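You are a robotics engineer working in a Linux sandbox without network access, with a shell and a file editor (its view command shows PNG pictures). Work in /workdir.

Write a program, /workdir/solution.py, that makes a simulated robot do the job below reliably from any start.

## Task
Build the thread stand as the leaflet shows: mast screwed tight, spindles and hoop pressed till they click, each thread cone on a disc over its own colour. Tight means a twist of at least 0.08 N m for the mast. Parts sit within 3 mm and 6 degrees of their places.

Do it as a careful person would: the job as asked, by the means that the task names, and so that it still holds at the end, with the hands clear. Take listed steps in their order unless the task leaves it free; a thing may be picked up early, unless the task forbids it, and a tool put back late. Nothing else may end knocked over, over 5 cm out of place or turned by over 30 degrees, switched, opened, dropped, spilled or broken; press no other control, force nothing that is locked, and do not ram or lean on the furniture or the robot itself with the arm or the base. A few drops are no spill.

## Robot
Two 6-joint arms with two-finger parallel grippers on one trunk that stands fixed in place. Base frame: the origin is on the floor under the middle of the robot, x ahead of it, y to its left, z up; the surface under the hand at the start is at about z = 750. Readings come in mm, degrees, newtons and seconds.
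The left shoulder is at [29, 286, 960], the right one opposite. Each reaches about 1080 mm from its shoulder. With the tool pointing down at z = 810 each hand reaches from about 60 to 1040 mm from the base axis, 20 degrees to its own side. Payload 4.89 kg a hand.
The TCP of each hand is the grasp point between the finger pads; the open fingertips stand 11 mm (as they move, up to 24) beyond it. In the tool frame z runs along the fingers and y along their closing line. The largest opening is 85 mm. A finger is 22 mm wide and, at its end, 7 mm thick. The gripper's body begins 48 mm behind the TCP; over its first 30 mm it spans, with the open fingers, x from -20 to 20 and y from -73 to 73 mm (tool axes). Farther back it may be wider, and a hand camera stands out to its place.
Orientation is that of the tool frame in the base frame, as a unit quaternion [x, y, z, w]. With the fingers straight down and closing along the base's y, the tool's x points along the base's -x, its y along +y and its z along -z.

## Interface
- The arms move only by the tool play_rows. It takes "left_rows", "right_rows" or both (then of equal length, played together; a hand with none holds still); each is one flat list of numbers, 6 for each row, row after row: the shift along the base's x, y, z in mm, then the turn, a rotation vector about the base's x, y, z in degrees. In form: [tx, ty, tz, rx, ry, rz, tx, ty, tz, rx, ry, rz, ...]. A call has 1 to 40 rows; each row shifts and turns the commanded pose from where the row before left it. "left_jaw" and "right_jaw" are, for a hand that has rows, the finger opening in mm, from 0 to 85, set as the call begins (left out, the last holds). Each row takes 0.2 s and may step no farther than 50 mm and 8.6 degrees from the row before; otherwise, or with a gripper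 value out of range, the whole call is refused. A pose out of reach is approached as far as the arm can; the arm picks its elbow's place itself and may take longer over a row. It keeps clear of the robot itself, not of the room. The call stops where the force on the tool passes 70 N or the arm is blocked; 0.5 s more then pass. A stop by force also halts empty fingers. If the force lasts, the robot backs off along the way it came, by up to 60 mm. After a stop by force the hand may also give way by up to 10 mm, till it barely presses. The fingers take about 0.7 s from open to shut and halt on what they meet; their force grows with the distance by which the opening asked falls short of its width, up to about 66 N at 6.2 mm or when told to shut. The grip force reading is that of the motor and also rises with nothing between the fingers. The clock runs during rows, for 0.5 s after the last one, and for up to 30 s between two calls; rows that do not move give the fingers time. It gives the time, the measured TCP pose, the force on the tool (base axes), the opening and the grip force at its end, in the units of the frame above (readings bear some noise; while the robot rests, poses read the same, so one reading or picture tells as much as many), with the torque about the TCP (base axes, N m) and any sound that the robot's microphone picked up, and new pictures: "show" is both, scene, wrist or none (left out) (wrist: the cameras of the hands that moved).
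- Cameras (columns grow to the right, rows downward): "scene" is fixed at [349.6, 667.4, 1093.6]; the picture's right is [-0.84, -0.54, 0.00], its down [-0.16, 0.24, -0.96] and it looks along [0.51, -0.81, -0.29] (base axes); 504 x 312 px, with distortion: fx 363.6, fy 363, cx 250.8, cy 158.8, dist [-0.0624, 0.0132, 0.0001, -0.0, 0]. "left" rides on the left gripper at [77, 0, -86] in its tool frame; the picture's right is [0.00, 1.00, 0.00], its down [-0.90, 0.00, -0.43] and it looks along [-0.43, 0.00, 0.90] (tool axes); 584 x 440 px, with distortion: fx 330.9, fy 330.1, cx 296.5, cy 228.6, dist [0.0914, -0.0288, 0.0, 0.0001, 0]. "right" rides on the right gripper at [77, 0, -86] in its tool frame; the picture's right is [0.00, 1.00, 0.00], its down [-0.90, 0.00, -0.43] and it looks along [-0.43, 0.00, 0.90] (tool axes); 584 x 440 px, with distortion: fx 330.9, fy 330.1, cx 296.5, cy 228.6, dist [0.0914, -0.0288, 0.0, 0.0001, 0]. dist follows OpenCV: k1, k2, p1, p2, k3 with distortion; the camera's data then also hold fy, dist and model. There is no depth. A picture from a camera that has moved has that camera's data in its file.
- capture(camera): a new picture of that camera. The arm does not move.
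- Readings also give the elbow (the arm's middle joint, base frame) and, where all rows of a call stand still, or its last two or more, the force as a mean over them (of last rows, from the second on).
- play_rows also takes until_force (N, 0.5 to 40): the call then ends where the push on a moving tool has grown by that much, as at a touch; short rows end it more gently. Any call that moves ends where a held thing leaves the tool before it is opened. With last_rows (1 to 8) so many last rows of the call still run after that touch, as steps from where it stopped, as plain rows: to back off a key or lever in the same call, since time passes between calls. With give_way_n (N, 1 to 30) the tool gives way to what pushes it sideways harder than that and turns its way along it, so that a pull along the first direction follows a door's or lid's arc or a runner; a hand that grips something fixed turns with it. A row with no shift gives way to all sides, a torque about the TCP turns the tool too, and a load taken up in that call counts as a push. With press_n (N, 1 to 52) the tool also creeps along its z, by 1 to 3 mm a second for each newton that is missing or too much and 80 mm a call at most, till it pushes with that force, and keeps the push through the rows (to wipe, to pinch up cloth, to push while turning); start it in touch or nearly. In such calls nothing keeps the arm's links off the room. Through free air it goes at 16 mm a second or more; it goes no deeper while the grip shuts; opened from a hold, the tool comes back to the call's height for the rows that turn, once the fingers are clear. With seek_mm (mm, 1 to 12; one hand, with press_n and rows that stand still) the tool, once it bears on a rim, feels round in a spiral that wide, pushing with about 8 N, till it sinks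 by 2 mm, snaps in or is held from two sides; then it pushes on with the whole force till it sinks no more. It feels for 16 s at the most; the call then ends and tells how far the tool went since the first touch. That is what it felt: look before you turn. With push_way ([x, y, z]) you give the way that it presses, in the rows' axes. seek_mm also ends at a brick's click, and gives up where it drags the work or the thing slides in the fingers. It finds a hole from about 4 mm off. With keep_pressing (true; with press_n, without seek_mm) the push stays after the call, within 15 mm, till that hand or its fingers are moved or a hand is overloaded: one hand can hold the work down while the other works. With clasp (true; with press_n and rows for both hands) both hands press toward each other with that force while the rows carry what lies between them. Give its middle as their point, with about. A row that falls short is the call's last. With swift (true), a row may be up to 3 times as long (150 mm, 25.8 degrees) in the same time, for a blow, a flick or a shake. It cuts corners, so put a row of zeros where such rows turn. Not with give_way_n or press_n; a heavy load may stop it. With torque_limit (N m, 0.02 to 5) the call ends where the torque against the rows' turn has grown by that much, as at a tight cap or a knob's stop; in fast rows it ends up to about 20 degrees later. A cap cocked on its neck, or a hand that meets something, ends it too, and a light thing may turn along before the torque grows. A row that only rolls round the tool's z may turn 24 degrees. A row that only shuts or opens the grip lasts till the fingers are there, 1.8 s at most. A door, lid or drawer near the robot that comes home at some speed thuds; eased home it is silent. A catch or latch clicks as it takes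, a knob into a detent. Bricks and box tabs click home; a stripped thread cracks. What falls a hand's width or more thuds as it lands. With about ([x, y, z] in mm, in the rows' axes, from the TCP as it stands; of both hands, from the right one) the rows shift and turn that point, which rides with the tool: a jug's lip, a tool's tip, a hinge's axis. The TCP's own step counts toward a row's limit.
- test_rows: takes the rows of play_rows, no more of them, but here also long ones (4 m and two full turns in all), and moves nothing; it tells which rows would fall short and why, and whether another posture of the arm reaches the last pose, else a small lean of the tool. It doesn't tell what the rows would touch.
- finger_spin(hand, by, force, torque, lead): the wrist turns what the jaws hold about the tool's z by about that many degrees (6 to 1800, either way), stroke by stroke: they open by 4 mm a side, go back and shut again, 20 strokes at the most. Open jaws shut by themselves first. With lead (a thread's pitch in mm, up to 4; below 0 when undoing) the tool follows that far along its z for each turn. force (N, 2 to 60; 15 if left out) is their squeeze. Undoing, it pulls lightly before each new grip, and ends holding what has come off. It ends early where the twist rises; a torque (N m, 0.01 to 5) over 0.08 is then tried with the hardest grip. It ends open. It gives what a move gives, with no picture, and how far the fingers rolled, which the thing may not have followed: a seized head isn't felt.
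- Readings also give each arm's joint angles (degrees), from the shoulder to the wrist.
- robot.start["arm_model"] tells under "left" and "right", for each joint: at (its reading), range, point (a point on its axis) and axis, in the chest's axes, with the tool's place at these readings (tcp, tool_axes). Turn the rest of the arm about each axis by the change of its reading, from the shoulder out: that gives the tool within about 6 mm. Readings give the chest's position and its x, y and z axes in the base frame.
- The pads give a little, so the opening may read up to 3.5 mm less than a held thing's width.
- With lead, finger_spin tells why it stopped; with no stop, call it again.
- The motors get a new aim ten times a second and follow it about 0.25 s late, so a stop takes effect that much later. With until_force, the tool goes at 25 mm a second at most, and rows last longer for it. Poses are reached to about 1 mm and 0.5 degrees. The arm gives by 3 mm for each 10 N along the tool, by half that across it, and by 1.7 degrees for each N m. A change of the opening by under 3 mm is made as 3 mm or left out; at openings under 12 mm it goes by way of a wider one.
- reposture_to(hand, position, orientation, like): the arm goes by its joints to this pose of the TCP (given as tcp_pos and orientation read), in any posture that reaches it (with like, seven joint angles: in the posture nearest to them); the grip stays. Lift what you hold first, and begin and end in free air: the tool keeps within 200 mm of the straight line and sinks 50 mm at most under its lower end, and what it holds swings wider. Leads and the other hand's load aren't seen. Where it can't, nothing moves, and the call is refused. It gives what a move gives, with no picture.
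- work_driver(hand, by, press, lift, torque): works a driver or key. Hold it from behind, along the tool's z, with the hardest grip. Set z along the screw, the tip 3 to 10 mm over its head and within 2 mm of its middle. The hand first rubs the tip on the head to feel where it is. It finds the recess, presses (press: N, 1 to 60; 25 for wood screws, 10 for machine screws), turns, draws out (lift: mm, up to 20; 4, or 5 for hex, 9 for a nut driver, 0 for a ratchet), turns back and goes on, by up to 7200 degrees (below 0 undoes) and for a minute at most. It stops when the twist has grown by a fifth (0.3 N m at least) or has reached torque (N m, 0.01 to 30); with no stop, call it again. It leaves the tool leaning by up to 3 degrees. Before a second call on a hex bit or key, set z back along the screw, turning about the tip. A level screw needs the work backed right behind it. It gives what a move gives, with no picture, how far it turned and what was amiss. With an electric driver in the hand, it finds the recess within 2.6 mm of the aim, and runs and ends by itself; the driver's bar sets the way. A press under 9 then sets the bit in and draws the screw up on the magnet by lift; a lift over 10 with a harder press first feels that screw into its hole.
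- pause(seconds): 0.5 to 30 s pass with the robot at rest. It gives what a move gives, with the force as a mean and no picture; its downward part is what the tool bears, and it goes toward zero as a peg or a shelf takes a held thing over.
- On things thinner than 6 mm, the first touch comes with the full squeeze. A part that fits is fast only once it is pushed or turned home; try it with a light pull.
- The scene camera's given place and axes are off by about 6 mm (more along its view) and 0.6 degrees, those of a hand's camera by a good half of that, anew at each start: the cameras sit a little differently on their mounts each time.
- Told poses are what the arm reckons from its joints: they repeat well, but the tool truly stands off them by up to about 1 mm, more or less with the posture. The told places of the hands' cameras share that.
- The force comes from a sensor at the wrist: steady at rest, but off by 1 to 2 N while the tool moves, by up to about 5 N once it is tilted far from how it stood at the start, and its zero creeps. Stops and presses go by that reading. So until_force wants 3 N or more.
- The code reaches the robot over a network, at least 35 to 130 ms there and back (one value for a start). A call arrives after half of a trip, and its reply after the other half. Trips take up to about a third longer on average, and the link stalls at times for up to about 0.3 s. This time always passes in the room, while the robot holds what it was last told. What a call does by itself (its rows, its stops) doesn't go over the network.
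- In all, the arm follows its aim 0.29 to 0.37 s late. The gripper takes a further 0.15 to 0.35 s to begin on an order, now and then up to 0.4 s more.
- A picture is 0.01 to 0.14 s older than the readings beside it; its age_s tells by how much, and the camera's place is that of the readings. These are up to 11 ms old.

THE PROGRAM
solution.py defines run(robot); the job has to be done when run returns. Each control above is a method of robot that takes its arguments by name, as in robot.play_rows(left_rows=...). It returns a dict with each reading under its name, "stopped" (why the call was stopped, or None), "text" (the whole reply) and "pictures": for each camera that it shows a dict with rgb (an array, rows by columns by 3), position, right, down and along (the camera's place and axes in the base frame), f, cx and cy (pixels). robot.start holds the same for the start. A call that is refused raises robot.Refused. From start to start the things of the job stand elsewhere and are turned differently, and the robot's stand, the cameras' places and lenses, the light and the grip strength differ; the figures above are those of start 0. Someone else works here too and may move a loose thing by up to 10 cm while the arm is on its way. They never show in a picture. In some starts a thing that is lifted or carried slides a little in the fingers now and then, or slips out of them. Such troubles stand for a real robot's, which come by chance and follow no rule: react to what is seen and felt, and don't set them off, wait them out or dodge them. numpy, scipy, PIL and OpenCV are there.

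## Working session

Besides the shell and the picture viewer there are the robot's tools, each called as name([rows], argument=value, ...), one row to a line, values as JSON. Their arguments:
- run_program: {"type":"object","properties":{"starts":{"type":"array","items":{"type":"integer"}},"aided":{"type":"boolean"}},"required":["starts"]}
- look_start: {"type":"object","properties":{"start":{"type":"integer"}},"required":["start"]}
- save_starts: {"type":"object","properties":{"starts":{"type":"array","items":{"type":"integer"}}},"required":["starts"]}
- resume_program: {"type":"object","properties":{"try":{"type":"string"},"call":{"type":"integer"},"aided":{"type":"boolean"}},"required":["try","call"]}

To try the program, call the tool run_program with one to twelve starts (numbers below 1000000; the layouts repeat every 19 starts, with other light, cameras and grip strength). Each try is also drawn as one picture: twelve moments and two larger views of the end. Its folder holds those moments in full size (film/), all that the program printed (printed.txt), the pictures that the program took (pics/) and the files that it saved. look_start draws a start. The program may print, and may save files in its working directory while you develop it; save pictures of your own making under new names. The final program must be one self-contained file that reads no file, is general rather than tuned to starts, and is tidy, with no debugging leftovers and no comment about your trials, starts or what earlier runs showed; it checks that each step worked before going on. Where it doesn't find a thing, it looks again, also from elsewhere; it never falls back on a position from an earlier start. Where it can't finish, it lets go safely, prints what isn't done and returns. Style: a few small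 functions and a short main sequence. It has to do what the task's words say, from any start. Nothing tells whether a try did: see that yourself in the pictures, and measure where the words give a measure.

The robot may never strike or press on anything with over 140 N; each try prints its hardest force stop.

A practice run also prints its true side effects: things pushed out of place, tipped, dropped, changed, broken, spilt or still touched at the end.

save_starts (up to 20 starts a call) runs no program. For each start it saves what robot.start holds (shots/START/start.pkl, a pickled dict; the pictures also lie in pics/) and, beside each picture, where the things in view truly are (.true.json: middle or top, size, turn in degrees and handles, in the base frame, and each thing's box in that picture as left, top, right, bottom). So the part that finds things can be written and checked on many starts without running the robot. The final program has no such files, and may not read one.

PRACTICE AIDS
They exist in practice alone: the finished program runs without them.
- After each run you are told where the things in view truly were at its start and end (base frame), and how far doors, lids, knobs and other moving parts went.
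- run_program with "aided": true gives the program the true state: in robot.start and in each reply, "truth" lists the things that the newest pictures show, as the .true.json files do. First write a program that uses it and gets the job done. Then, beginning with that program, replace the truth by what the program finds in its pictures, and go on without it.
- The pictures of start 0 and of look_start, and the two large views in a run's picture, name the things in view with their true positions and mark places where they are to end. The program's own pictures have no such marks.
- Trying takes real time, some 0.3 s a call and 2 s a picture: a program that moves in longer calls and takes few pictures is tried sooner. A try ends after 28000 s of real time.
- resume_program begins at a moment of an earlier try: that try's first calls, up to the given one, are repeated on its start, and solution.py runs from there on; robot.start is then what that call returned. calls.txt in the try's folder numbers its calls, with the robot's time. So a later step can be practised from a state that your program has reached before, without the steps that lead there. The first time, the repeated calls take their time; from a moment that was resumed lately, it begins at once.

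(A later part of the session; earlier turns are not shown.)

run_program(starts=[134,136,138,140,146,149], aided=true)

```text
start 134: the program ran to its end; ended at 689 s after 230 calls; force stops 0; side effects: none; picture: runs/026_start134/film.png
truly, at the start (base frame, mm): thread stand base middle [718.0, 33.0, 768.0], turned -91.0 degrees; cone disc middle [547.0, 325.0, 763.0], turned -90.0 degrees; purple thread cone middle [756.0, 258.0, 792.0], turned 3.0 degrees; cone disc middle [546.0, 257.0, 763.0], turned -90.0 degrees; yellow thread cone middle [689.0, 343.0, 792.0], turned -72.0 degrees; cone disc middle [546.0, 189.0, 763.0], turned -90.0 degrees; green thread cone middle [773.0, 188.0, 792.0], turned -90.0 degrees; cone disc middle [619.0, 325.0, 763.0], turned -90.0 degrees; cream thread cone middle [701.0, 189.0, 792.0], turned -90.0 degrees; cone disc middle [618.0, 257.0, 763.0], turned -90.0 degrees; red thread cone middle [774.0, 324.0, 792.0], turned -90.0 degrees; cone disc middle [618.0, 189.0, 763.0], turned -90.0 degrees; blue thread cone middle [682.0, 277.0, 792.0], turned -113.0 degrees; spindle middle [661.0, -150.0, 813.0], turned -90.0 degrees; spindle middle [661.0, -200.0, 813.0], turned -90.0 degrees; spindle middle [661.0, -250.0, 813.0], turned -90.0 degrees
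truly, at the end (base frame, mm): thread stand base middle [718.0, 33.0, 768.0], turned -91.0 degrees; cone disc middle [547.0, 325.0, 763.0], turned -90.0 degrees; purple thread cone middle [756.0, 258.0, 792.0], turned 3.0 degrees; cone disc middle [546.0, 257.0, 763.0], turned -90.0 degrees; yellow thread cone middle [689.0, 343.0, 792.0], turned -72.0 degrees; cone disc middle [546.0, 189.0, 763.0], turned -90.0 degrees; green thread cone middle [773.0, 188.0, 792.0], turned -90.0 degrees; cone disc middle [619.0, 325.0, 763.0], turned -90.0 degrees; cream thread cone middle [701.0, 189.0, 792.0], turned -90.0 degrees; cone disc middle [618.0, 257.0, 763.0], turned -90.0 degrees; red thread cone middle [774.0, 324.0, 792.0], turned -90.0 degrees; cone disc middle [618.0, 189.0, 763.0], turned -90.0 degrees; blue thread cone middle [682.0, 277.0, 792.0], turned -113.0 degrees; spindle middle [663.0, 66.0, 817.0], turned -81.0 degrees; spindle middle [773.0, 65.0, 817.0], turned -141.0 degrees; spindle middle [718.0, 97.0, 817.0], turned 40.0 degrees
t679 The stand is built.

start 136: the program ran to its end; ended at 671 s after 229 calls; force stops 0; side effects: none; picture: runs/026_start136/film.png
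truly, at the start (base frame, mm): thread stand base middle [814.0, -95.0, 768.0], turned -92.0 degrees; cone disc middle [650.0, 218.0, 763.0], turned -90.0 degrees; purple thread cone middle [877.0, 150.0, 792.0], turned -90.0 degrees; cone disc middle [633.0, 153.0, 763.0], turned -110.0 degrees; yellow thread cone middle [800.0, 249.0, 792.0], turned -14.0 degrees; cone disc middle [650.0, 82.0, 763.0], turned -90.0 degrees; green thread cone middle [877.0, 82.0, 792.0], turned -90.0 degrees; cone disc middle [722.0, 218.0, 763.0], turned -90.0 degrees; cream thread cone middle [805.0, 82.0, 792.0], turned -90.0 degrees; cone disc middle [722.0, 150.0, 763.0], turned -90.0 degrees; red thread cone middle [877.0, 218.0, 792.0], turned -90.0 degrees; cone disc middle [740.0, 88.0, 763.0], turned 64.0 degrees; blue thread cone middle [818.0, 189.0, 792.0], turned -5.0 degrees; spindle middle [765.0, -250.0, 813.0], turned -90.0 degrees; spindle middle [765.0, -300.0, 813.0], turned -90.0 degrees; spindle middle [765.0, -350.0, 813.0], turned -90.0 degrees
truly, at the end (base frame, mm): thread stand base middle [678.0, -89.0, 768.0], turned -94.0 degrees; cone disc middle [650.0, 218.0, 763.0], turned -90.0 degrees; purple thread cone middle [877.0, 150.0, 792.0], turned -90.0 degrees; cone disc middle [633.0, 153.0, 763.0], turned -110.0 degrees; yellow thread cone middle [800.0, 249.0, 792.0], turned -14.0 degrees; cone disc middle [650.0, 82.0, 763.0], turned -90.0 degrees; green thread cone middle [877.0, 82.0, 792.0], turned -90.0 degrees; cone disc middle [722.0, 218.0, 763.0], turned -90.0 degrees; cream thread cone middle [805.0, 82.0, 792.0], turned -90.0 degrees; cone disc middle [722.0, 150.0, 763.0], turned -90.0 degrees; red thread cone middle [877.0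, 218.0, 792.0], turned -90.0 degrees; cone disc middle [740.0, 88.0, 763.0], turned 64.0 degrees; blue thread cone middle [818.0, 189.0, 792.0], turned -5.0 degrees; spindle middle [625.0, -53.0, 817.0], turned -74.0 degrees; spindle middle [735.0, -61.0, 817.0], turned -65.0 degrees; spindle middle [682.0, -25.0, 817.0], turned -44.0 degrees
t663 The stand is built.

start 138: the program ran to its end; ended at 609 s after 209 calls; force stops 0; side effects: none; picture: runs/026_start138/film.png
truly, at the start (base frame, mm): thread stand base middle [725.0, -41.0, 768.0], turned -4.0 degrees; cone disc middle [628.0, 311.0, 760.0], turned -24.0 degrees; purple thread cone middle [877.0, 200.0, 792.0], turned -90.0 degrees; cone disc middle [650.0, 200.0, 763.0], turned -90.0 degrees; yellow thread cone middle [788.0, 290.0, 792.0], turned 162.0 degrees; cone disc middle [650.0, 132.0, 763.0], turned -90.0 degrees; green thread cone middle [877.0, 132.0, 792.0], turned -90.0 degrees; cone disc middle [722.0, 268.0, 763.0], turned -90.0 degrees; cream thread cone middle [805.0, 132.0, 792.0], turned -90.0 degrees; cone disc middle [722.0, 200.0, 763.0], turned -90.0 degrees; red thread cone middle [877.0, 268.0, 792.0], turned -90.0 degrees; cone disc middle [722.0, 132.0, 763.0], turned -90.0 degrees; blue thread cone middle [805.0, 200.0, 792.0], turned -90.0 degrees; spindle middle [765.0, -200.0, 813.0], turned -90.0 degrees; spindle middle [765.0, -250.0, 813.0], turned -90.0 degrees; spindle middle [765.0, -300.0, 813.0], turned -90.0 degrees
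truly, at the end (base frame, mm): thread stand base middle [725.0, -41.0, 768.0], turned -4.0 degrees; cone disc middle [628.0, 311.0, 760.0], turned -24.0 degrees; purple thread cone middle [877.0, 200.0, 792.0], turned -90.0 degrees; cone disc middle [650.0, 200.0, 763.0], turned -90.0 degrees; yellow thread cone middle [788.0, 290.0, 792.0], turned 162.0 degrees; cone disc middle [650.0, 132.0, 763.0], turned -90.0 degrees; green thread cone middle [877.0, 132.0, 792.0], turned -90.0 degrees; cone disc middle [722.0, 268.0, 763.0], turned -90.0 degrees; cream thread cone middle [805.0, 132.0, 792.0], turned -90.0 degrees; cone disc middle [722.0, 200.0, 763.0], turned -90.0 degrees; red thread cone middle [877.0, 268.0, 792.0], turned -90.0 degrees; cone disc middle [722.0, 132.0, 763.0], turned -90.0 degrees; blue thread cone middle [805.0, 200.0, 792.0], turned -90.0 degrees; spindle middle [789.0, -45.0, 817.0], turned 5.0 degrees; spindle middle [761.0, 12.0, 817.0], turned -25.0 degrees; spindle middle [697.0, 16.0, 817.0], turned -113.0 degrees
t600 The stand is built.

start 140: the program ran to its end; ended at 1706 s after 548 calls; force stops 0; side effects: none; picture: runs/026_start140/film.png
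truly, at the start (base frame, mm): thread stand base middle [787.0, 30.0, 768.0], turned -92.0 degrees; cone disc middle [600.0, 318.0, 763.0], turned -90.0 degrees; purple thread cone middle [815.0, 251.0, 792.0], turned -157.0 degrees; cone disc middle [600.0, 250.0, 763.0], turned -90.0 degrees; yellow thread cone middle [747.0, 374.0, 790.0], turned 69.0 degrees; cone disc middle [600.0, 182.0, 763.0], turned -90.0 degrees; green thread cone middle [827.0, 182.0, 792.0], turned -90.0 degrees; cone disc middle [672.0, 318.0, 763.0], turned -90.0 degrees; cream thread cone middle [755.0, 182.0, 792.0], turned -90.0 degrees; cone disc middle [672.0, 250.0, 763.0], turned -90.0 degrees; red thread cone middle [827.0, 318.0, 792.0], turned -90.0 degrees; cone disc middle [672.0, 182.0, 763.0], turned -90.0 degrees; blue thread cone middle [755.0, 250.0, 792.0], turned -90.0 degrees; spindle middle [715.0, -150.0, 813.0], turned -90.0 degrees; spindle middle [715.0, -200.0, 813.0], turned -90.0 degrees; spindle middle [715.0, -250.0, 813.0], turned -90.0 degrees
truly, at the end (base frame, mm): thread stand base middle [727.0, 30.0, 768.0], turned -87.0 degrees; cone disc middle [600.0, 318.0, 763.0], turned -90.0 degrees; purple thread cone middle [815.0, 251.0, 792.0], turned -157.0 degrees; cone disc middle [600.0, 250.0, 763.0], turned -90.0 degrees; yellow thread cone middle [747.0, 374.0, 790.0], turned 69.0 degrees; cone disc middle [600.0, 182.0, 763.0], turned -90.0 degrees; green thread cone middle [827.0, 182.0, 792.0], turned -90.0 degrees; cone disc middle [672.0, 318.0, 763.0], turned -90.0 degrees; cream thread cone middle [755.0, 182.0, 792.0], turned -90.0 degrees; cone disc middle [672.0, 250.0, 763.0], turned -90.0 degrees; red thread cone middle [827.0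, 318.0, 792.0], turned -90.0 degrees; cone disc middle [672.0, 182.0, 763.0], turned -90.0 degrees; blue thread cone middle [755.0, 250.0, 792.0], turned -90.0 degrees; spindle middle [737.0, -178.0, 814.0], turned -54.0 degrees; spindle middle [768.0, -217.0, 814.0], turned -46.0 degrees; spindle middle [807.0, -258.0, 814.0], turned -36.0 degrees
t215 Trouble: the mast slipped out of the fingers.
t238 Trouble: the mast is not on its seat.
t466 Trouble: the spindle is not where it was.
^^^^
  File "/workdir/dev/harness.py", line 27, in play_rows
    return play(**kw)
  File "/workdir/dev/harness.py", line 36, in call
    if r['clock']>CONF.get('limit',3000): raise RuntimeError('cut off')
                                          ^^^^^^^^^^^^^^^^^^^^^^^^^^^^^
RuntimeError: cut off

start 146: the program ran to its end; ended at 761 s after 254 calls; force stops 0; side effects: none; picture: runs/026_start146/film.png
truly, at the start (base frame, mm): thread stand base middle [835.0, -102.0, 768.0], turned -91.0 degrees; cone disc middle [644.0, 207.0, 763.0], turned -173.0 degrees; purple thread cone middle [877.0, 150.0, 792.0], turned -90.0 degrees; cone disc middle [650.0, 150.0, 763.0], turned -90.0 degrees; yellow thread cone middle [782.0, 275.0, 789.0], turned -109.0 degrees; cone disc middle [650.0, 82.0, 763.0], turned -90.0 degrees; green thread cone middle [877.0, 82.0, 792.0], turned -90.0 degrees; cone disc middle [722.0, 218.0, 763.0], turned -90.0 degrees; cream thread cone middle [805.0, 82.0, 792.0], turned -90.0 degrees; cone disc middle [722.0, 150.0, 763.0], turned -90.0 degrees; red thread cone middle [877.0, 218.0, 792.0], turned -90.0 degrees; cone disc middle [722.0, 82.0, 763.0], turned -90.0 degrees; blue thread cone middle [805.0, 150.0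, 792.0], turned -90.0 degrees; spindle middle [765.0, -250.0, 813.0], turned -90.0 degrees; spindle middle [765.0, -300.0, 813.0], turned -90.0 degrees; spindle middle [765.0, -350.0, 813.0], turned -90.0 degrees
truly, at the end (base frame, mm): thread stand base middle [675.0, -95.0, 768.0], turned -93.0 degrees; cone disc middle [644.0, 207.0, 763.0], turned -173.0 degrees; purple thread cone middle [877.0, 150.0, 792.0], turned -90.0 degrees; cone disc middle [650.0, 150.0, 763.0], turned -90.0 degrees; yellow thread cone middle [782.0, 275.0, 789.0], turned -109.0 degrees; cone disc middle [650.0, 82.0, 763.0], turned -90.0 degrees; green thread cone middle [877.0, 82.0, 792.0], turned -90.0 degrees; cone disc middle [722.0, 218.0, 763.0], turned -90.0 degrees; cream thread cone middle [805.0, 82.0, 792.0], turned -90.0 degrees; cone disc middle [722.0, 150.0, 763.0], turned -90.0 degrees; red thread cone middle [877.0, 218.0, 792.0], turned -90.0 degrees; cone disc middle [722.0, 82.0, 763.0], turned -90.0 degrees; blue thread cone middle [805.0, 150.0, 792.0], turned -90.0 degrees; spindle middle [679.0, -31.0, 817.0], turned -54.0 degrees; spindle middle [732.0, -66.0, 817.0], turned -60.0 degrees; spindle middle [729.0, -130.0, 817.0], turned 96.0 degrees
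t519 Trouble: the spindle slipped out of the fingers.
t753 The stand is built.

start 149: the program ran to its end; ended at 688 s after 237 calls; force stops 1, the hardest at 70 N; side effects: none; picture: runs/026_start149/film.png
truly, at the start (base frame, mm): thread stand base middle [879.0, 15.0, 768.0], turned -94.0 degrees; cone disc middle [700.0, 318.0, 763.0], turned -90.0 degrees; purple thread cone middle [927.0, 250.0, 792.0], turned -90.0 degrees; cone disc middle [700.0, 250.0, 763.0], turned -90.0 degrees; yellow thread cone middle [855.0, 318.0, 792.0], turned -90.0 degrees; cone disc middle [700.0, 182.0, 763.0], turned -90.0 degrees; green thread cone middle [935.0, 163.0, 792.0], turned 77.0 degrees; cone disc middle [772.0, 318.0, 763.0], turned -90.0 degrees; cream thread cone middle [855.0, 182.0, 792.0], turned -90.0 degrees; cone disc middle [786.0, 248.0, 763.0], turned -124.0 degrees; red thread cone middle [927.0, 318.0, 792.0], turned -90.0 degrees; cone disc middle [762.0, 174.0, 763.0], turned -88.0 degrees; blue thread cone middle [856.0, 239.0, 792.0], turned -91.0 degrees; spindle middle [805.0, -153.0, 813.0], turned -90.0 degrees; spindle middle [805.0, -203.0, 813.0], turned -90.0 degrees; spindle middle [805.0, -253.0, 813.0], turned -90.0 degrees
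truly, at the end (base frame, mm): thread stand base middle [739.0, 8.0, 768.0], turned -87.0 degrees; cone disc middle [700.0, 318.0, 763.0], turned -90.0 degrees; purple thread cone middle [927.0, 250.0, 792.0], turned -90.0 degrees; cone disc middle [700.0, 250.0, 763.0], turned -90.0 degrees; yellow thread cone middle [855.0, 318.0, 792.0], turned -90.0 degrees; cone disc middle [700.0, 182.0, 763.0], turned -90.0 degrees; green thread cone middle [935.0, 163.0, 792.0], turned 77.0 degrees; cone disc middle [772.0, 318.0, 763.0], turned -90.0 degrees; cream thread cone middle [855.0, 182.0, 792.0], turned -90.0 degrees; cone disc middle [786.0, 248.0, 763.0], turned -124.0 degrees; red thread cone middle [927.0, 318.0, 792.0], turned -90.0 degrees; cone disc middle [762.0, 174.0, 763.0], turned -88.0 degrees; blue thread cone middle [856.0, 239.0, 792.0], turned -91.0 degrees; spindle middle [792.0, 43.0, 817.0], turned -145.0 degrees; spindle middle [735.0, 72.0, 817.0], turned -77.0 degrees; spindle middle [682.0, 37.0, 817.0], turned -77.0 degrees
t678 The stand is built.
```

```bash
cd /workdir; dev/keep 026_start140; grep -c "INJECT" runs/026*/log.txt | tr '\n' ' '; dev/v 026_start140 "mast slipped" 0 5 75 190
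```

```text
1.5G	/workdir/keep
runs/026_start134/log.txt:2 runs/026_start136/log.txt:2 runs/026_start138/log.txt:2 runs/026_start140/log.txt:0 runs/026_start146/log.txt:2 runs/026_start149/log.txt:2  #80 t210 r uf=12 rows=5 [834.7 -201.1 908.9] h3 l0 F [0.0 -0.3 -1.5] w 16.1 39.4 
 #81 t211 r rows=4 [835.0 -201.1 940.8] h3 l0 F [-0.3 -0.1 -1.5] w 15.6 39.7 
#82 fit_load n1 gain 0.02 d[2.7 -0.0 -3.5] sw1.3 [0.63, 0.0, 0.57] mast[831.5 -201.3 805.5] l1 h0 (0.7s)
 #83 t215 r rows=13 [727.6 29.5 945.6] h-5 l0 F [-0.3 0.9 2.7] w 0.0 31.2 ['row 13: the held thing left the tool']
PRINT Trouble: the mast slipped out of the fingers.
 #84 t217 r rows=6 jaw=16.0 [727.4 29.7 947.4] h-5 l0 F [-0.2 0.7 3.4] w 15.6 0.0 
 #85 t219 r rows=6 [727.3 29.5 1015.7] h-5 l0 F [-0.1 -0.1 -0.2] w 16.1 0.0 
 #86 t224 r rows=21 [498.8 -420.5 1080.0] h0 l0 F [0.1 0.0 -0.4] w 16.1 0.0 
 #87 t228 l rows=17 jaw=85.0 [600.8 27.4 1055.8] h-0 l2 F [0.5 0.1 0.0] w 84.7 0.0 
#88 check_base True base[728.6 29.0 750.0] l0 h33 err[1.6 -1.0 0.0] m0.83 
 #89 t232 l rows=10 jaw=31.6 [728.7 29.1 1016.0] h-0 l0 F [0.4 0.1 0.4] w 31.7 0.1 
 #90 t236 l uf=5 rows=18 [728.4 28.8 945.7] h-0 l0 F [-0.1 0.1 0.3] w 31.7 0.1 
 #91 t238 l rows=6 jaw=7.6 [728.4 28.8 945.8] h-0 l0 F [0.1 0.2 0.1] w 7.3 0.1 
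PRINT Trouble: the mast is not on its seat.
 #92 t241 l rows=6 jaw=23.3 [728.4 28.8 945.8] h-0 l0 F [-0.1 -0.1 0.0] w 23.1 0.1 
 #93 t243 l rows=6 [728.4 30.2 1015.3] h-0 l0 F [0.4 -0.1 -0.5] w 23.1 0.1 
 #94 t246 l rows=10 jaw=85.0 [602.6 28.9 1056.3] h0 l2 F [0.6 0.1 0.2] w 85.1 0.1 
#95 check_base True base[728.5 29.3 750.0] l0 h33 err[1.5 -0.7 0.0] m0.83 
 #96 t249 l rows=13 jaw=85.0 [671.5 115.9 1020.7] h-45 l9 F [0.4 0.1 0.4] w 85.1 0.0 
#97  #98 t253 l rows=14 jaw=85.0 [702.7 30.5 1065.4] h-0 l8 F [-0.3 0.2 0.0] w 85.1 0.0 
#99  #100 t257 l rows=14 jaw=85.0 [672.3 -56.2 1021.0] h45 l10 F [0.6 0.2 -0.1] w 85.1 0.0 
#101 find_parts mast 1/1
 mast[853.2 -131.9 758.0] l0 h0 m0.45[0.05, 0.3, 0.4] (2.1s)
plan mast[853.2 -131.9 758.0] l0 h0 -> right held [0.0 0.0 138.4] t0 
 #102 t264 l rows=21 [499.5 421.0 1080.1] h0 l0 F [0.5 0.1 -0.8] w 85.1 0.1 
 #103 t269 r rows=21 jaw=31.6 [853.3 -131.5 966.2] h6 l0 F [0.2 -0.2 -0.1] w 31.9 0.1 
#104 recheck mast[853.2 -131.6 758.0] l0 h0 d[-0.0 0.3] m0.55 
 #105 t274 r uf=5 rows=20 [853.6 -132.0 897.3] h6 l0 F [0.2 0.1 0.3] w 31.9 0.1 
#106 recheck mast[852.9 -131.6 758.0] l0 h0 d[-0.4 -0.0] m0.58 
 #107 t277 r rows=6 jaw=0.0 [853.6 -132.0 897.3] h6 l0 F [0.1 0.0 0.2] w 16.1 39.2 
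 #108 t278 r uf=12 rows=5 [853.3 -132.1 908.6] h6 l0 F [0.0 0.0 -1.2] w 16.1 40.0 
 #109 t280 r rows=4 [853.2 -132.1 941.6] h6 l0 F [0.1 -0.1 -1.2] w 16.1 39.6 
#110 fit_load n1 gain 0.00 d[2.3 -1.0 -0.0] sw1.0 [0.61, 0.46, 0.44] mast[850.1 -134.0 802.3] l1 h0 (0.7s)
 #111 t284 r rows=11 [729.7 29.7 945.0] h-1 l0 F [0.3 -0.5 -0.7] w 16.1 39.8 
#112 fit_load n1 gain 0.06 d[12.6 -1.0 1.8] sw5.5 [0.6, 0.3, 0.24] mast[716.0 29.3 803.9] l6 h-7 (0.7s)
check_base True base[726.8 29.0 750.0] l0 h33 err[-0.2 -1.0 0.0] m0.79 
hover rest [727.5 28.7 925.3] (0.8s)
 #113 t286 r rows=6 [727.5 28.4 931.5] h-1 l0 F [-0.1 -0.2 -0.8] w 16.1 39.8 
 #114 t288 r uf=5 rows=7 [727.2 29.4 925.0] h-1 l0 F [0.1 0.6 1.0] w 16.1 40.1 ["row 5: touch; the commanded pose now lies on the row's line, as far along as the tool got"]
 #115 t292 r rows=18 [727.2 29.6 924.6] h-120 l0 F [4.2 5.3 -1.1] w 16.1 39.4 
 #116 t294 r uf=9 rows=7 [727.3 29.7 924.6] h-121 l0 F [1.0 1.8 -2.7] w 16.1 40.0 ["row 6: touch; the commanded pose now lies on the row's line, as far along as the tool got"]
thread_bites True 
lower True 
 #117 t296 r rows=6 jaw=31.6 [727.3 29.6 924.5] h-121 l0 F [-0.1 0.0 0.2] w 31.7 0.0 
 #118 t298 r rows=6 [726.7 29.1 995.3] h-121 l0 F [0.2 -0.1 -0.5] w 31.7 0.1 
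 #119 t303 r rows=21 jaw=31.6 [726.9 29.5 1015.6] h-0 l0 F [0.1 -0.4 -0.6] w 31.7 0.1 
 #120 t308 r uf=5 rows=18 [726.6 29.2 945.0] h0 l0 F [-0.2 -0.1 0.5] w 31.7 0.0 
 #121 t310 r rows=6 jaw=7.6 [726.6 29.5 945.2] h0 l0 F [-0.1 1.5 0.8] w 16.1 28.8 
 #122 t373 r fing by=1800 force=20 torque=0.1 lead=1.2 [727.3 29.4 943.0] h-130 l0 F [0.0 -0.2 -0.1] w 24.9 0.0 ['fingers rolled: 1030.0', 'strokes: 7']
 #123 t435 r fing by=1800 force=20 torque=0.1 lead=1.2 [727.6 29.7 940.1] h-129 l1 F [0.6 0.6 -0.4] w 24.9 0.1 ['fingers rolled: 900.0', 'strokes: 6']
 #124 t458 r fing by=1800 force=20 torque=0.1 lead=1.2 [726.9 29.6 939.7] h-8 l0 F [0.5 0.0 -0.6] w 24.9 0.1 ['fingers rolled: 107.0', 'strokes: 3', 'stopped: the twist at the wrist rose to 
 #125 t461 r rows=6 jaw=40.9 [726.9 29.6 939.7] h-8 l0 F [0.3 0.0 -0.6] w 40.7 0.0 
 #126 t463 r rows=6 [726.8 29.3 1009.9] h-8 l0 F [0.5 0.2 -0.9] w 40.7 0.0 
plan spindle[714.6 -151.0 762.0] l0 h-0 err[-22.4 27.0 -1.0] -> right held [-0.0 -0.0 88.5] t0 
 #127 t466 r rows=15 jaw=23.8 [715.4 -150.8 920.3] h52 l0 F [0.5 0.2 -0.2] w 24.0 0.0 
#128 is_seen False spindle[716.2 -156.5 762.0] l0 h-0 err[-20.8 21.5 -1.0] m0.16 [0.18, 0.13, -0.23]
PRINT Trouble: the spindle is not where it was.
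 #129 t469 r rows=6 jaw=40.0 [715.2 -150.8 920.4] h52 l0 F [0.2 0.0 -0.2] w 40.0 0.0 
 #130 t471 r rows=6 [715.1 -151.1 990.3] h52 l0 F [0.3 0.2 -0.7] w 40.0 0.1 
 #131 t475 r rows=17 [499.9 -419.9 1079.8] h0 l0 F [0.5 0.4 -0.7] w 39.6 0.1 
 #132 t480 l rows=17 jaw=85.0 [600.8 28.6 1055.4] h-0 l2 F [0.6 -0.4 0.6] w 85.1 0.1 
#133 check_base True base[728.5 29.2 750.0] l0 h33 err[1.5 -0.8 0.0] m0.79 
 #134 t484 l rows=17 [499.8 419.5 1079.9] h0 l0 F [0.4 -0.2 0.1] w 85.1 0.0 
 #135 t488 r rows=18 jaw=85.0 [658.5 -64.7 1020.9] h-45 l10 F [0.1 0.1 -0.1] w 85.1 0.0 
#136  #137 t492 r rows=14 jaw=85.0 [689.4 -151.1 1065.7] h-0 l8 F [0.0 0.9 -1.0] w 85.1 0.2 
#138  #139 t496 r rows=14 jaw=85.0 [659.6 -237.8 1021.1] h45 l9 F [1.0 -0.5 -0.2] w 85.1 0.2 
#140 
```

View /workdir/runs/026_start140/film.png

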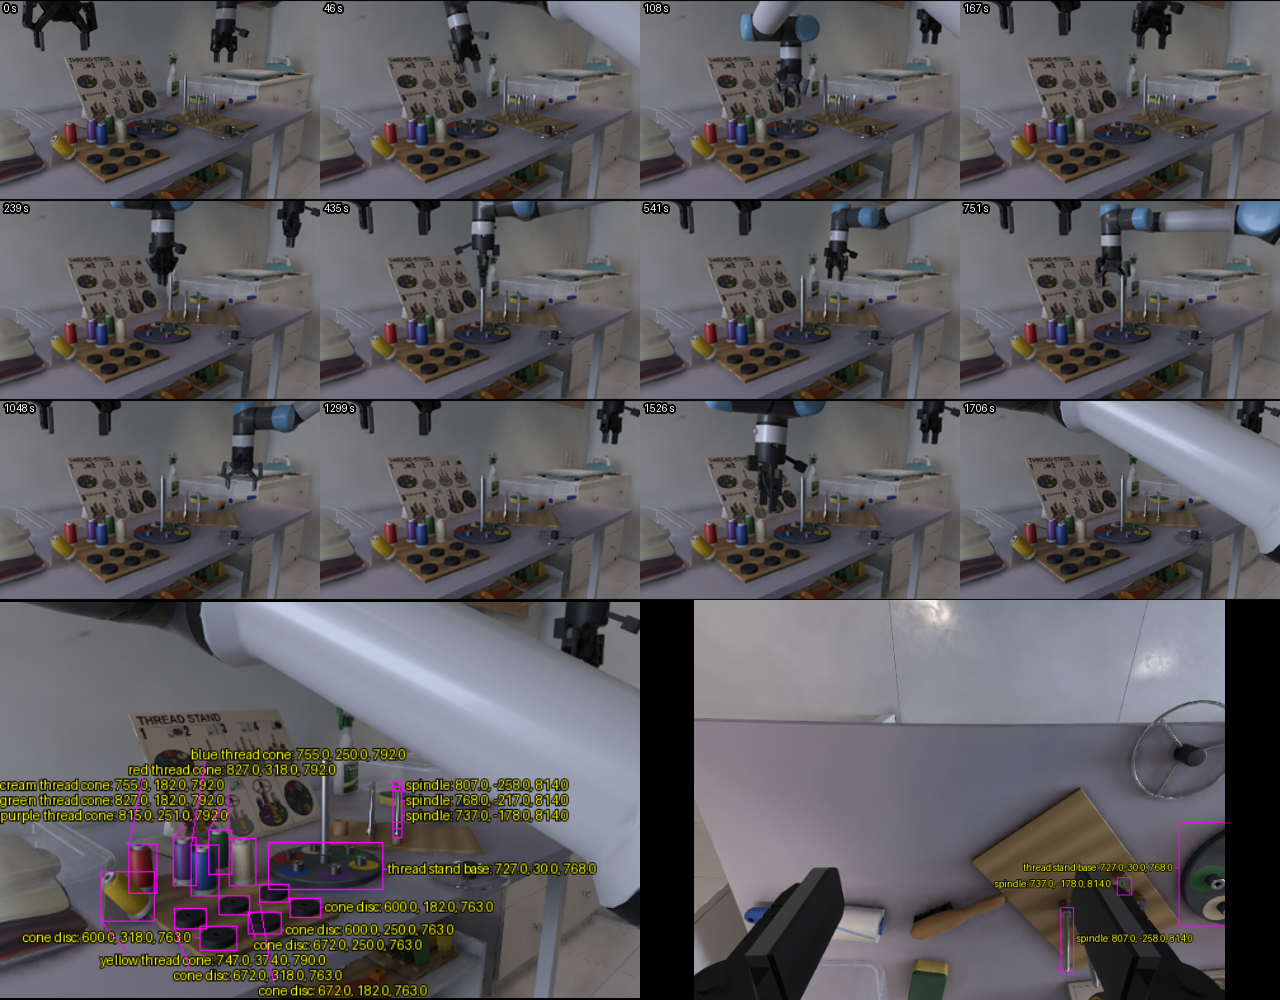

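```bash
cd /workdir; ls; wc -l src/*.py; cat dev/conf.json; cat solution.py; ls runs | tail -20
```

```text
dev
keep
log.txt
old
pics
runs
shots
solution.py
src
start0
tmp
   70 src/a_head.py
  138 src/b_parts.py
  139 src/c_see.py
  260 src/d_find.py
  180 src/e_arm.py
  573 src/f_job.py
 1360 total
{"shapes":["mast","spindle"],"ring":{"spindle":[2,7]},"limit":1700,"seed":2}
import sys; sys.path.insert(0,'/workdir/dev')
from harness import run
023_start129
023_start131
023_start132
024_start1007
024_start1008
024_start1010
024_start1012
024_start1014
024_start1016
024_start1017
024_start1020
024_start1021
024_start1023
025_start1020
026_start134
026_start136
026_start138
026_start140
026_start146
026_start149
```

```bash
cd /workdir; cat src/a_head.py src/b_parts.py src/c_see.py
```

```text
"""Builds the thread stand: mast, six spindles, six discs, six cones by colour, hoop.

Lengths are mm, angles degrees, forces N. Every part is a turned shape that is found by laying its
outline on the edges in the hand cameras' pictures. A pose is a pair (position, rotation).
"""
import copy
import itertools

import cv2
import numpy as np
from scipy.optimize import least_squares
from scipy.spatial.transform import Rotation as Rot

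UP = np.array([0., 0., 1.])
TABLE, TRAY = 750., 758.
PLAY = 16
FAINT = .2


class Trouble(Exception):
    """A step did not work."""


def unit(v):
    return v / np.maximum(np.linalg.norm(v, axis=-1, keepdims=True), 1e-9)


def grid(*ranges):
    return np.stack(np.meshgrid(*ranges, indexing='ij'), -1).reshape(-1, len(ranges)).astype(float)


def turn(vector):
    return Rot.from_rotvec(vector, degrees=True)


def spin(heading):
    return turn(np.multiply.outer(heading, UP))


def level(heading):
    return spin(heading).apply([1, 0, 0])


def bearing(way):
    return np.degrees(np.arctan2(way[1], way[0]))


def swing(axis):
    """The shortest turn that takes the vertical to an axis."""
    return Rot.from_quat([-axis[1], axis[0], 0, 1.000001 + axis[2]])


def lean(axis):
    return np.degrees(np.arccos(np.clip(axis[..., 2], -1, 1)))


def pointing(heading, tilt=0.):
    """The fingers down, tilted forward, and then turned to a heading."""
    return spin(heading) * turn(np.multiply.outer(180. - tilt, [0, 1, 0]))


def heading_of(tool):
    q = (tool * pointing(0).inv()).as_quat(canonical=True)
    return np.degrees(2 * np.arctan2(q[..., 2], q[..., 3]))


def inverse(pose):
    return -pose[1].inv().apply(pose[0]), pose[1].inv()


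# ---------------------------------------------------------------- the parts

def circle(centre, radius, count):
    """Points on a level circle, and its tangents there."""
    angles = np.arange(count) * 360 / count
    return centre + radius * level(angles), level(angles + 90)


class Shape:
    """A turned part, given by the (height, radius) corners of its profile from foot to top.

    rings are further circles that show on it; marks are edges that repeat every period degrees.
    It is gripped from its top at the height grip, from its side at one of the heights waists. On the stand its
    foot begins to engage entry above its seat and rests, before it is screwed, pressed or let slide,
    rest above it. It stands on one of floors, and counts as seen from a likeness of match on.
    """

    def __init__(self, name, profile, rings=(), marks=(), period=10, grip=0, waists=(), entry=0, rest=0,
                 floors=(TRAY, TABLE), match=.5):
        self.name, self.profile, self.period = name, np.array(profile, np.float32), period
        self.grip, self.waists, self.entry, self.rest, self.floors, self.match = grip, waists, entry, rest, floors, match
        self.height, self.radius = float(profile[-1][0]), float(max(r for _, r in [*profile, *rings]))
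        self.width = 2 * np.interp(grip, *self.profile.T)
        self.marks = [np.vstack(arrays) for arrays in zip(*marks, (np.zeros((0, 3)),) * 2)]
        edges = []
        for z, r in [*profile, *rings]:
            count = int(np.clip(r, 16, 48))
            edges += [(z, r, (k + .5) * 2 * np.pi / count, 0, 0) for k in range(count)]
        for (z0, r0), (z1, r1) in zip(profile, profile[1:]):
            count = int((z1 - z0) / 4)
            edges += [(z0 + (z1 - z0) * t, r0 + (r1 - r0) * t, 0, side, (r1 - r0) / (z1 - z0))
                      for t in (np.arange(count) + .5) / max(count, 1) for side in (-1, 1)]
        self.edges = np.array(edges, np.float32)
        low, ring = self.edges[:, 0] < self.height / 2, self.edges[:, 3] == 0
        self.ends, self.shaft = (low & ring, ~low & ring), ~low & ~ring
        self.tip = ~ring & (self.edges[:, 0] > self.height - 11)
        walls = [(z, np.interp(z, *self.profile.T)) for z in np.arange(self.height - 10, 0, -10)]
        self.cloud = np.vstack([circle(z * UP, r, int(np.clip(r * .7, 6, 40)))[0] for z, r in [*profile, *rings, *walls]])

    def outline(self, foot, axis, eye, pick=slice(None)):
        """Edge points and tangents as seen from eye, and which are in sight, for many poses at once."""
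        z, r, angle, side, slope = self.edges[pick].T
        foot, axis = np.float32(foot), np.float32(axis)
        to_eye = np.float32(eye) - foot
        high = (to_eye * axis).sum(-1, keepdims=True)
        far = np.linalg.norm(to_eye - high * axis, axis=-1, keepdims=True)
        u = unit(to_eye - high * axis)
        frame = np.stack([u, np.cross(axis, u), axis], -2)
        graze = (r + slope * (high - z)) / np.maximum(far, 1e-3)
        angle = angle + side * np.arccos(np.clip(graze, -1, 1))
        cos, sin, ring = np.cos(angle), np.sin(angle), 1 - side * side
        points = np.stack([r * cos, r * sin, z + 0 * cos], -1)
        tangents = np.stack([slope * cos - ring * sin, slope * sin + ring * cos, side * side + 0 * cos], -1)
        seen = (ring > 0) | (np.abs(graze) < 1)
        ray = unit(np.stack([far, 0 * far, high], -1) - points)
        for step in (1.5, 5, 12, 25, 50):
            x, y, h = np.moveaxis(points + step * ray, -1, 0)
            seen &= np.hypot(x, y) > np.interp(h, *self.profile.T, left=0, right=0) - .2
        return foot[..., None, :] + points @ frame, tangents @ frame, seen


PLATE = 14.5
SOCKETS = 64 * level(60. * np.arange(6))
PATCHES = [circle(69 * way + PLATE * UP, 26, 40) for way in unit(SOCKETS)]
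SPOKES = [(np.outer(np.arange(18, 60, 4), level(a)) + side * level(a + 90) + 4.2 * UP, np.tile(level(a), (11, 1)))
          for a in (0, 120, 240) for side in (-1.8, 1.8)]

BASE = Shape('base', [(0, 100), (PLATE, 100), (PLATE + .1, 12), (28, 12)], marks=PATCHES, period=60, grip=28, match=.3)
MAST = Shape('mast', [(0, 7.8), (170, 7.8), (170.1, 4), (179.5, 4), (181, 2.7)],
             grip=126, waists=(80, 55, 30), entry=8, rest=8, floors=(TRAY, TABLE, TABLE + PLATE), match=.33)
SPINDLE = Shape('spindle', [(0, 4), (10.9, 4), (11, 9), (14.3, 9), (14.4, 3.9), (97.5, 3.9), (102, 2)],
                grip=76, waists=(34, 46, 28), entry=11, rest=6, floors=(TRAY + 4,), match=.25)
DISC = Shape('disc', [(0, 21), (10, 21)], [(10, 4.8)], grip=6, entry=87, rest=28, match=.55)
CONE = Shape('cone', [(0, 21), (6, 21), (6.1, 17.7), (58, 16.8), (61, 10), (69, 10)], [(69, 4.7)],
             grip=52, waists=(18,), entry=77, match=.42)
HOOP = Shape('hoop', [(0, 12), (25, 12)], [(4.2, 62.2), (4.2, 65.4)], marks=SPOKES, period=120,
             grip=20, entry=12, rest=1.5, match=.45)
RODS = MAST, SPINDLE


class Part:
    """A shape at a pose, which is that of the middle of its foot. A cone has its patch's number as colour."""

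    def __init__(self, shape, foot, rotation=Rot.identity(), colour=None):
        self.shape, self.foot, self.rotation, self.colour = shape, np.array(foot, float), rotation, colour
        self.pose, self.axis = (self.foot, rotation), rotation.apply(UP)
        self.middle = self.foot + self.axis * shape.height / 2

    def points(self, local):
        return self.foot + self.rotation.apply(local)

    def carried(self, pose):
        """The part, given in the axes of that pose, in the outer axes."""
        return Part(self.shape, pose[0] + pose[1].apply(self.foot), pose[1] * self.rotation, self.colour)

    def moved(self, change):
        """Shifted by change[:3] and turned about its middle by change[3:]."""
        foot = self.middle + change[:3] + turn(change[3:]).apply(self.foot - self.middle)
        return Part(self.shape, foot, turn(change[3:]) * self.rotation, self.colour)

    def raised(self, height):
        return self.moved(np.r_[height * UP, 0, 0, 0])

    def turned(self, angle):
        return self.moved(np.r_[0, 0, 0, angle * self.axis])

    def marks(self):
        points, tangents = self.shape.marks
        return self.points(points), self.rotation.apply(tangents), np.ones(len(points), bool)

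    def outline(self, eye):
        return [np.concatenate(pair) for pair in zip(self.shape.outline(self.foot, self.axis, eye), self.marks())]

    def cloud(self):
        return self.points(self.shape.cloud)


def hand_boxes(opening):
    """The gripper as boxes in the tool frame, each as (lowest corner, highest corner), fingers first."""
    y, tip = opening / 2, fingertip(opening)
    finger = [((-11, y, tip - 12), (11, y + 9, tip)), ((-11, y, tip - 38), (11, y + 14, tip - 12)),
              ((-19, y + 3, tip - 58), (19, y + 31, tip - 38)), ((-19, y + 3, -62), (19, 48 + y * .6, tip - 58))]
    fingers = [box for a, b in finger for box in ((a, b), ((a[0], -b[1], a[2]), (b[0], -a[1], b[2])))]
    body = [((-20, -61 - y * .28, -100), (20, 61 + y * .28, -48)), ((-38, -27, -190), (38, 27, -78)),
            ((-27, -38, -190), (27, 38, -78)), ((-54, -18, -118), (-30, 18, -81)), ((38, -14, -112), (97, 14, -80))]
    return np.array(fingers + body, float)


def lattice(boxes, count=2):
    """Points throughout boxes; with a count of 2 their corners."""
    return np.vstack([grid(*np.linspace(*box, count).T) for box in boxes])


def fingertip(opening):
    """How far the fingertips stand beyond the TCP."""
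    return np.sqrt(57 ** 2 - (opening / 2 - 5) ** 2) - 32.5


# ---------------------------------------------------------------- seeing

class View:
    """A hand camera's picture, with its edge directions and with the fingers masked out."""

    def __init__(self, picture, pose, opening, mount):
        self.picture, self.pose = picture, pose
        self.lens = np.array([[picture['f'], 0, picture['cx']], [0, picture['fy'], picture['cy']], [0, 0, 1]])
        raw = np.dstack([picture['rgb'], np.full(picture['rgb'].shape[:2], 255, np.uint8)])
        raw = cv2.undistort(raw, self.lens, np.array(picture['dist']))
        self.image = cv2.GaussianBlur(np.float32(raw[..., :3]), (0, 0), .7)
        self.image *= 120 / np.percentile(self.image, 70)
        self.free = np.float32(cv2.erode(raw[..., 3], np.ones((5, 5))) > 250)
        self.remount(mount)
        for box in hand_boxes(opening)[:8]:
            self.hide(pose[0] + pose[1].apply(lattice([box])))
        gx, gy = (cv2.Sobel(self.image, -1, k, 1 - k) / 8 for k in (1, 0))
        power = (gx * gx + gy * gy).sum(2)
        noise = 3 * np.median(power) + 2
        grain = np.dstack([(gy * gy - gx * gx).sum(2), -2 * (gx * gy).sum(2)]) / (power + noise)[..., None]
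        self.fine, self.coarse = (cv2.GaussianBlur(np.float32(grain), (0, 0), blur) for blur in (.5, 1.6))

    def remount(self, mount):
        """Corrects the camera's told place by a shift and a turn in its own axes."""
        axes = Rot.from_matrix([self.picture[k] for k in ('right', 'down', 'along')])
        self.eye = self.picture['position'] + axes.inv().apply(mount[:3])
        self.matrix = (self.lens @ (turn(mount[3:]) * axes).as_matrix()).T

    def riding(self):
        """The same view in the axes of the tool."""
        view = copy.copy(self)
        view.eye, view.matrix = self.pose[1].inv().apply(self.eye - self.pose[0]), self.pose[1].as_matrix().T @ self.matrix
        return view

    def project(self, points):
        q = (points - self.eye.astype(points.dtype)) @ self.matrix.astype(points.dtype)
        return q[..., :2] / np.maximum(q[..., 2:], 5)

    def sample(self, image, uv):
        count, depth = uv.size // 2, image.shape[2:]
        values = cv2.remap(image, np.resize(np.float32(uv), (count // 256 + 1, 256, 2)), None, cv2.INTER_LINEAR)
        return values.reshape(-1, *depth)[:count].reshape(uv.shape[:-1] + depth)

    def hide(self, points):
        hull = cv2.convexHull(np.int32(np.round(self.project(points))))
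        cv2.fillConvexPoly(self.free, hull, 0)
        cv2.polylines(self.free, [hull], True, 0, 4)

    def without(self, parts):
        """The same view with these parts masked out."""
        view = copy.copy(self)
        view.free = self.free.copy()
        for part in parts:
            view.hide(part.cloud())
        return view

    def signs(self, colour):
        """Where the picture has about this colour or, with none given, where it has edges."""
        if colour is None:
            return np.float32(cv2.blur(np.linalg.norm(self.fine, axis=2), (9, 9)) > .3)
        return cv2.dilate(np.float32(np.linalg.norm(tint(self.image) - tint(colour), axis=2) < .16), np.ones((5, 5)))


def tint(colour):
    """A colour without its brightness."""
    return unit(np.asarray(colour) + 10.)


def colour_at(points, views):
    """The median colour over the last but one axis of points and over the views that show them."""
    colours = [np.where(view.sample(view.free, uv)[..., None] > .9, view.sample(view.image, uv), np.nan)
               for view in views for uv in [view.project(points)]]
    return np.ma.median(np.ma.masked_invalid(np.concatenate(colours, -2)), -2).filled(255)


def likeness(outline, views, sharpness='fine'):
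    """How well the pictures' edges run along outline(eye): 1 at best, about 0 by chance."""
    total = weight = 0
    for view in views:
        points, tangents, seen = outline(view.eye)
        uv = view.project(points)
        du, dv = np.moveaxis(view.project(points + tangents) - uv, -1, 0)
        grain, free = view.sample(getattr(view, sharpness), uv), view.sample(view.free, uv)
        length = np.hypot(du, dv) + 1e-6
        total += (seen * free * (grain[..., 0] * (du * du - dv * dv) + grain[..., 1] * 2 * du * dv) / length).sum(-1)
        weight += (seen * (.15 + .85 * free) * length).sum(-1)
    return total / (weight + 1e-6)


def nearest_edges(view, points, tangents, seen, reach):
    """For each outline point the edge pixel across it, the direction across and a weight."""
    uv = view.project(points)
    along = unit(view.project(points + tangents) - uv)
    across = along[:, ::-1] * [1, -1]
    steps = np.arange(-reach - 1, reach + 1.01, .5)
    line = uv[:, None] + steps[:, None] * across[:, None]
    profile = sum(view.sample(view.image, line + k * along[:, None]) for k in (-1.2, 0, 1.2)) / 3
    slope = np.linalg.norm(profile[:, 2:] - profile[:, :-2], axis=2)
    before, here, after = slope[:, :-2], slope[:, 1:-1], slope[:, 2:]
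    peak = (here >= before) & (here >= after)
    best = np.arange(len(uv)), np.argmax(here * peak * np.exp(-(steps[2:-2] / reach) ** 2), 1)
    a, b, c = before[best], here[best], after[best]
    offset = steps[2:-2][best[1]] + .25 * np.clip((a - c) / np.minimum(a - 2 * b + c, -1e-6), -1, 1)
    weight = seen * view.sample(view.free, uv) * peak[best] * np.clip((b - 1.5) / 5, 0, 1)
    return uv + offset[:, None] * across, across, weight


def fit_edges(outline, views, ways, reaches):
    """The change, made up of the rows of ways, that lays outline(change, view) on the pictures' edges."""
    x = np.zeros(len(ways))
    for reach in reaches:
        edges = [nearest_edges(view, *outline(x @ ways, view), reach) for view in views]

        def misses(x):
            points = [outline(x @ ways, view)[0] for view in views]
            return np.concatenate([((view.project(p) - uv) * across).sum(1) * weight
                                   for view, p, (uv, across, weight) in zip(views, points, edges)] + [x])

        def slopes(x):
            here = misses(x)
            return np.transpose([(misses(x + step) - here) / .05 for step in np.eye(len(x)) * .05])

        x = least_squares(misses, x, slopes, loss='soft_l1', f_scale=reach / 8, max_nfev=4).x
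    return x @ ways


def freedom(*spreads):
    """Ways to move: how far a part is expected to shift along and turn about x, y and z."""
    return np.diag(spreads)[np.flatnonzero(spreads)]


def refine(part, views, ways, reaches=(4, 2.5, 1.5)):
    return part.moved(fit_edges(lambda change, view: part.moved(change).outline(view.eye), views, ways, reaches))


def is_seen(part, views, match=FAINT):
    return likeness(part.outline, views) > match
```

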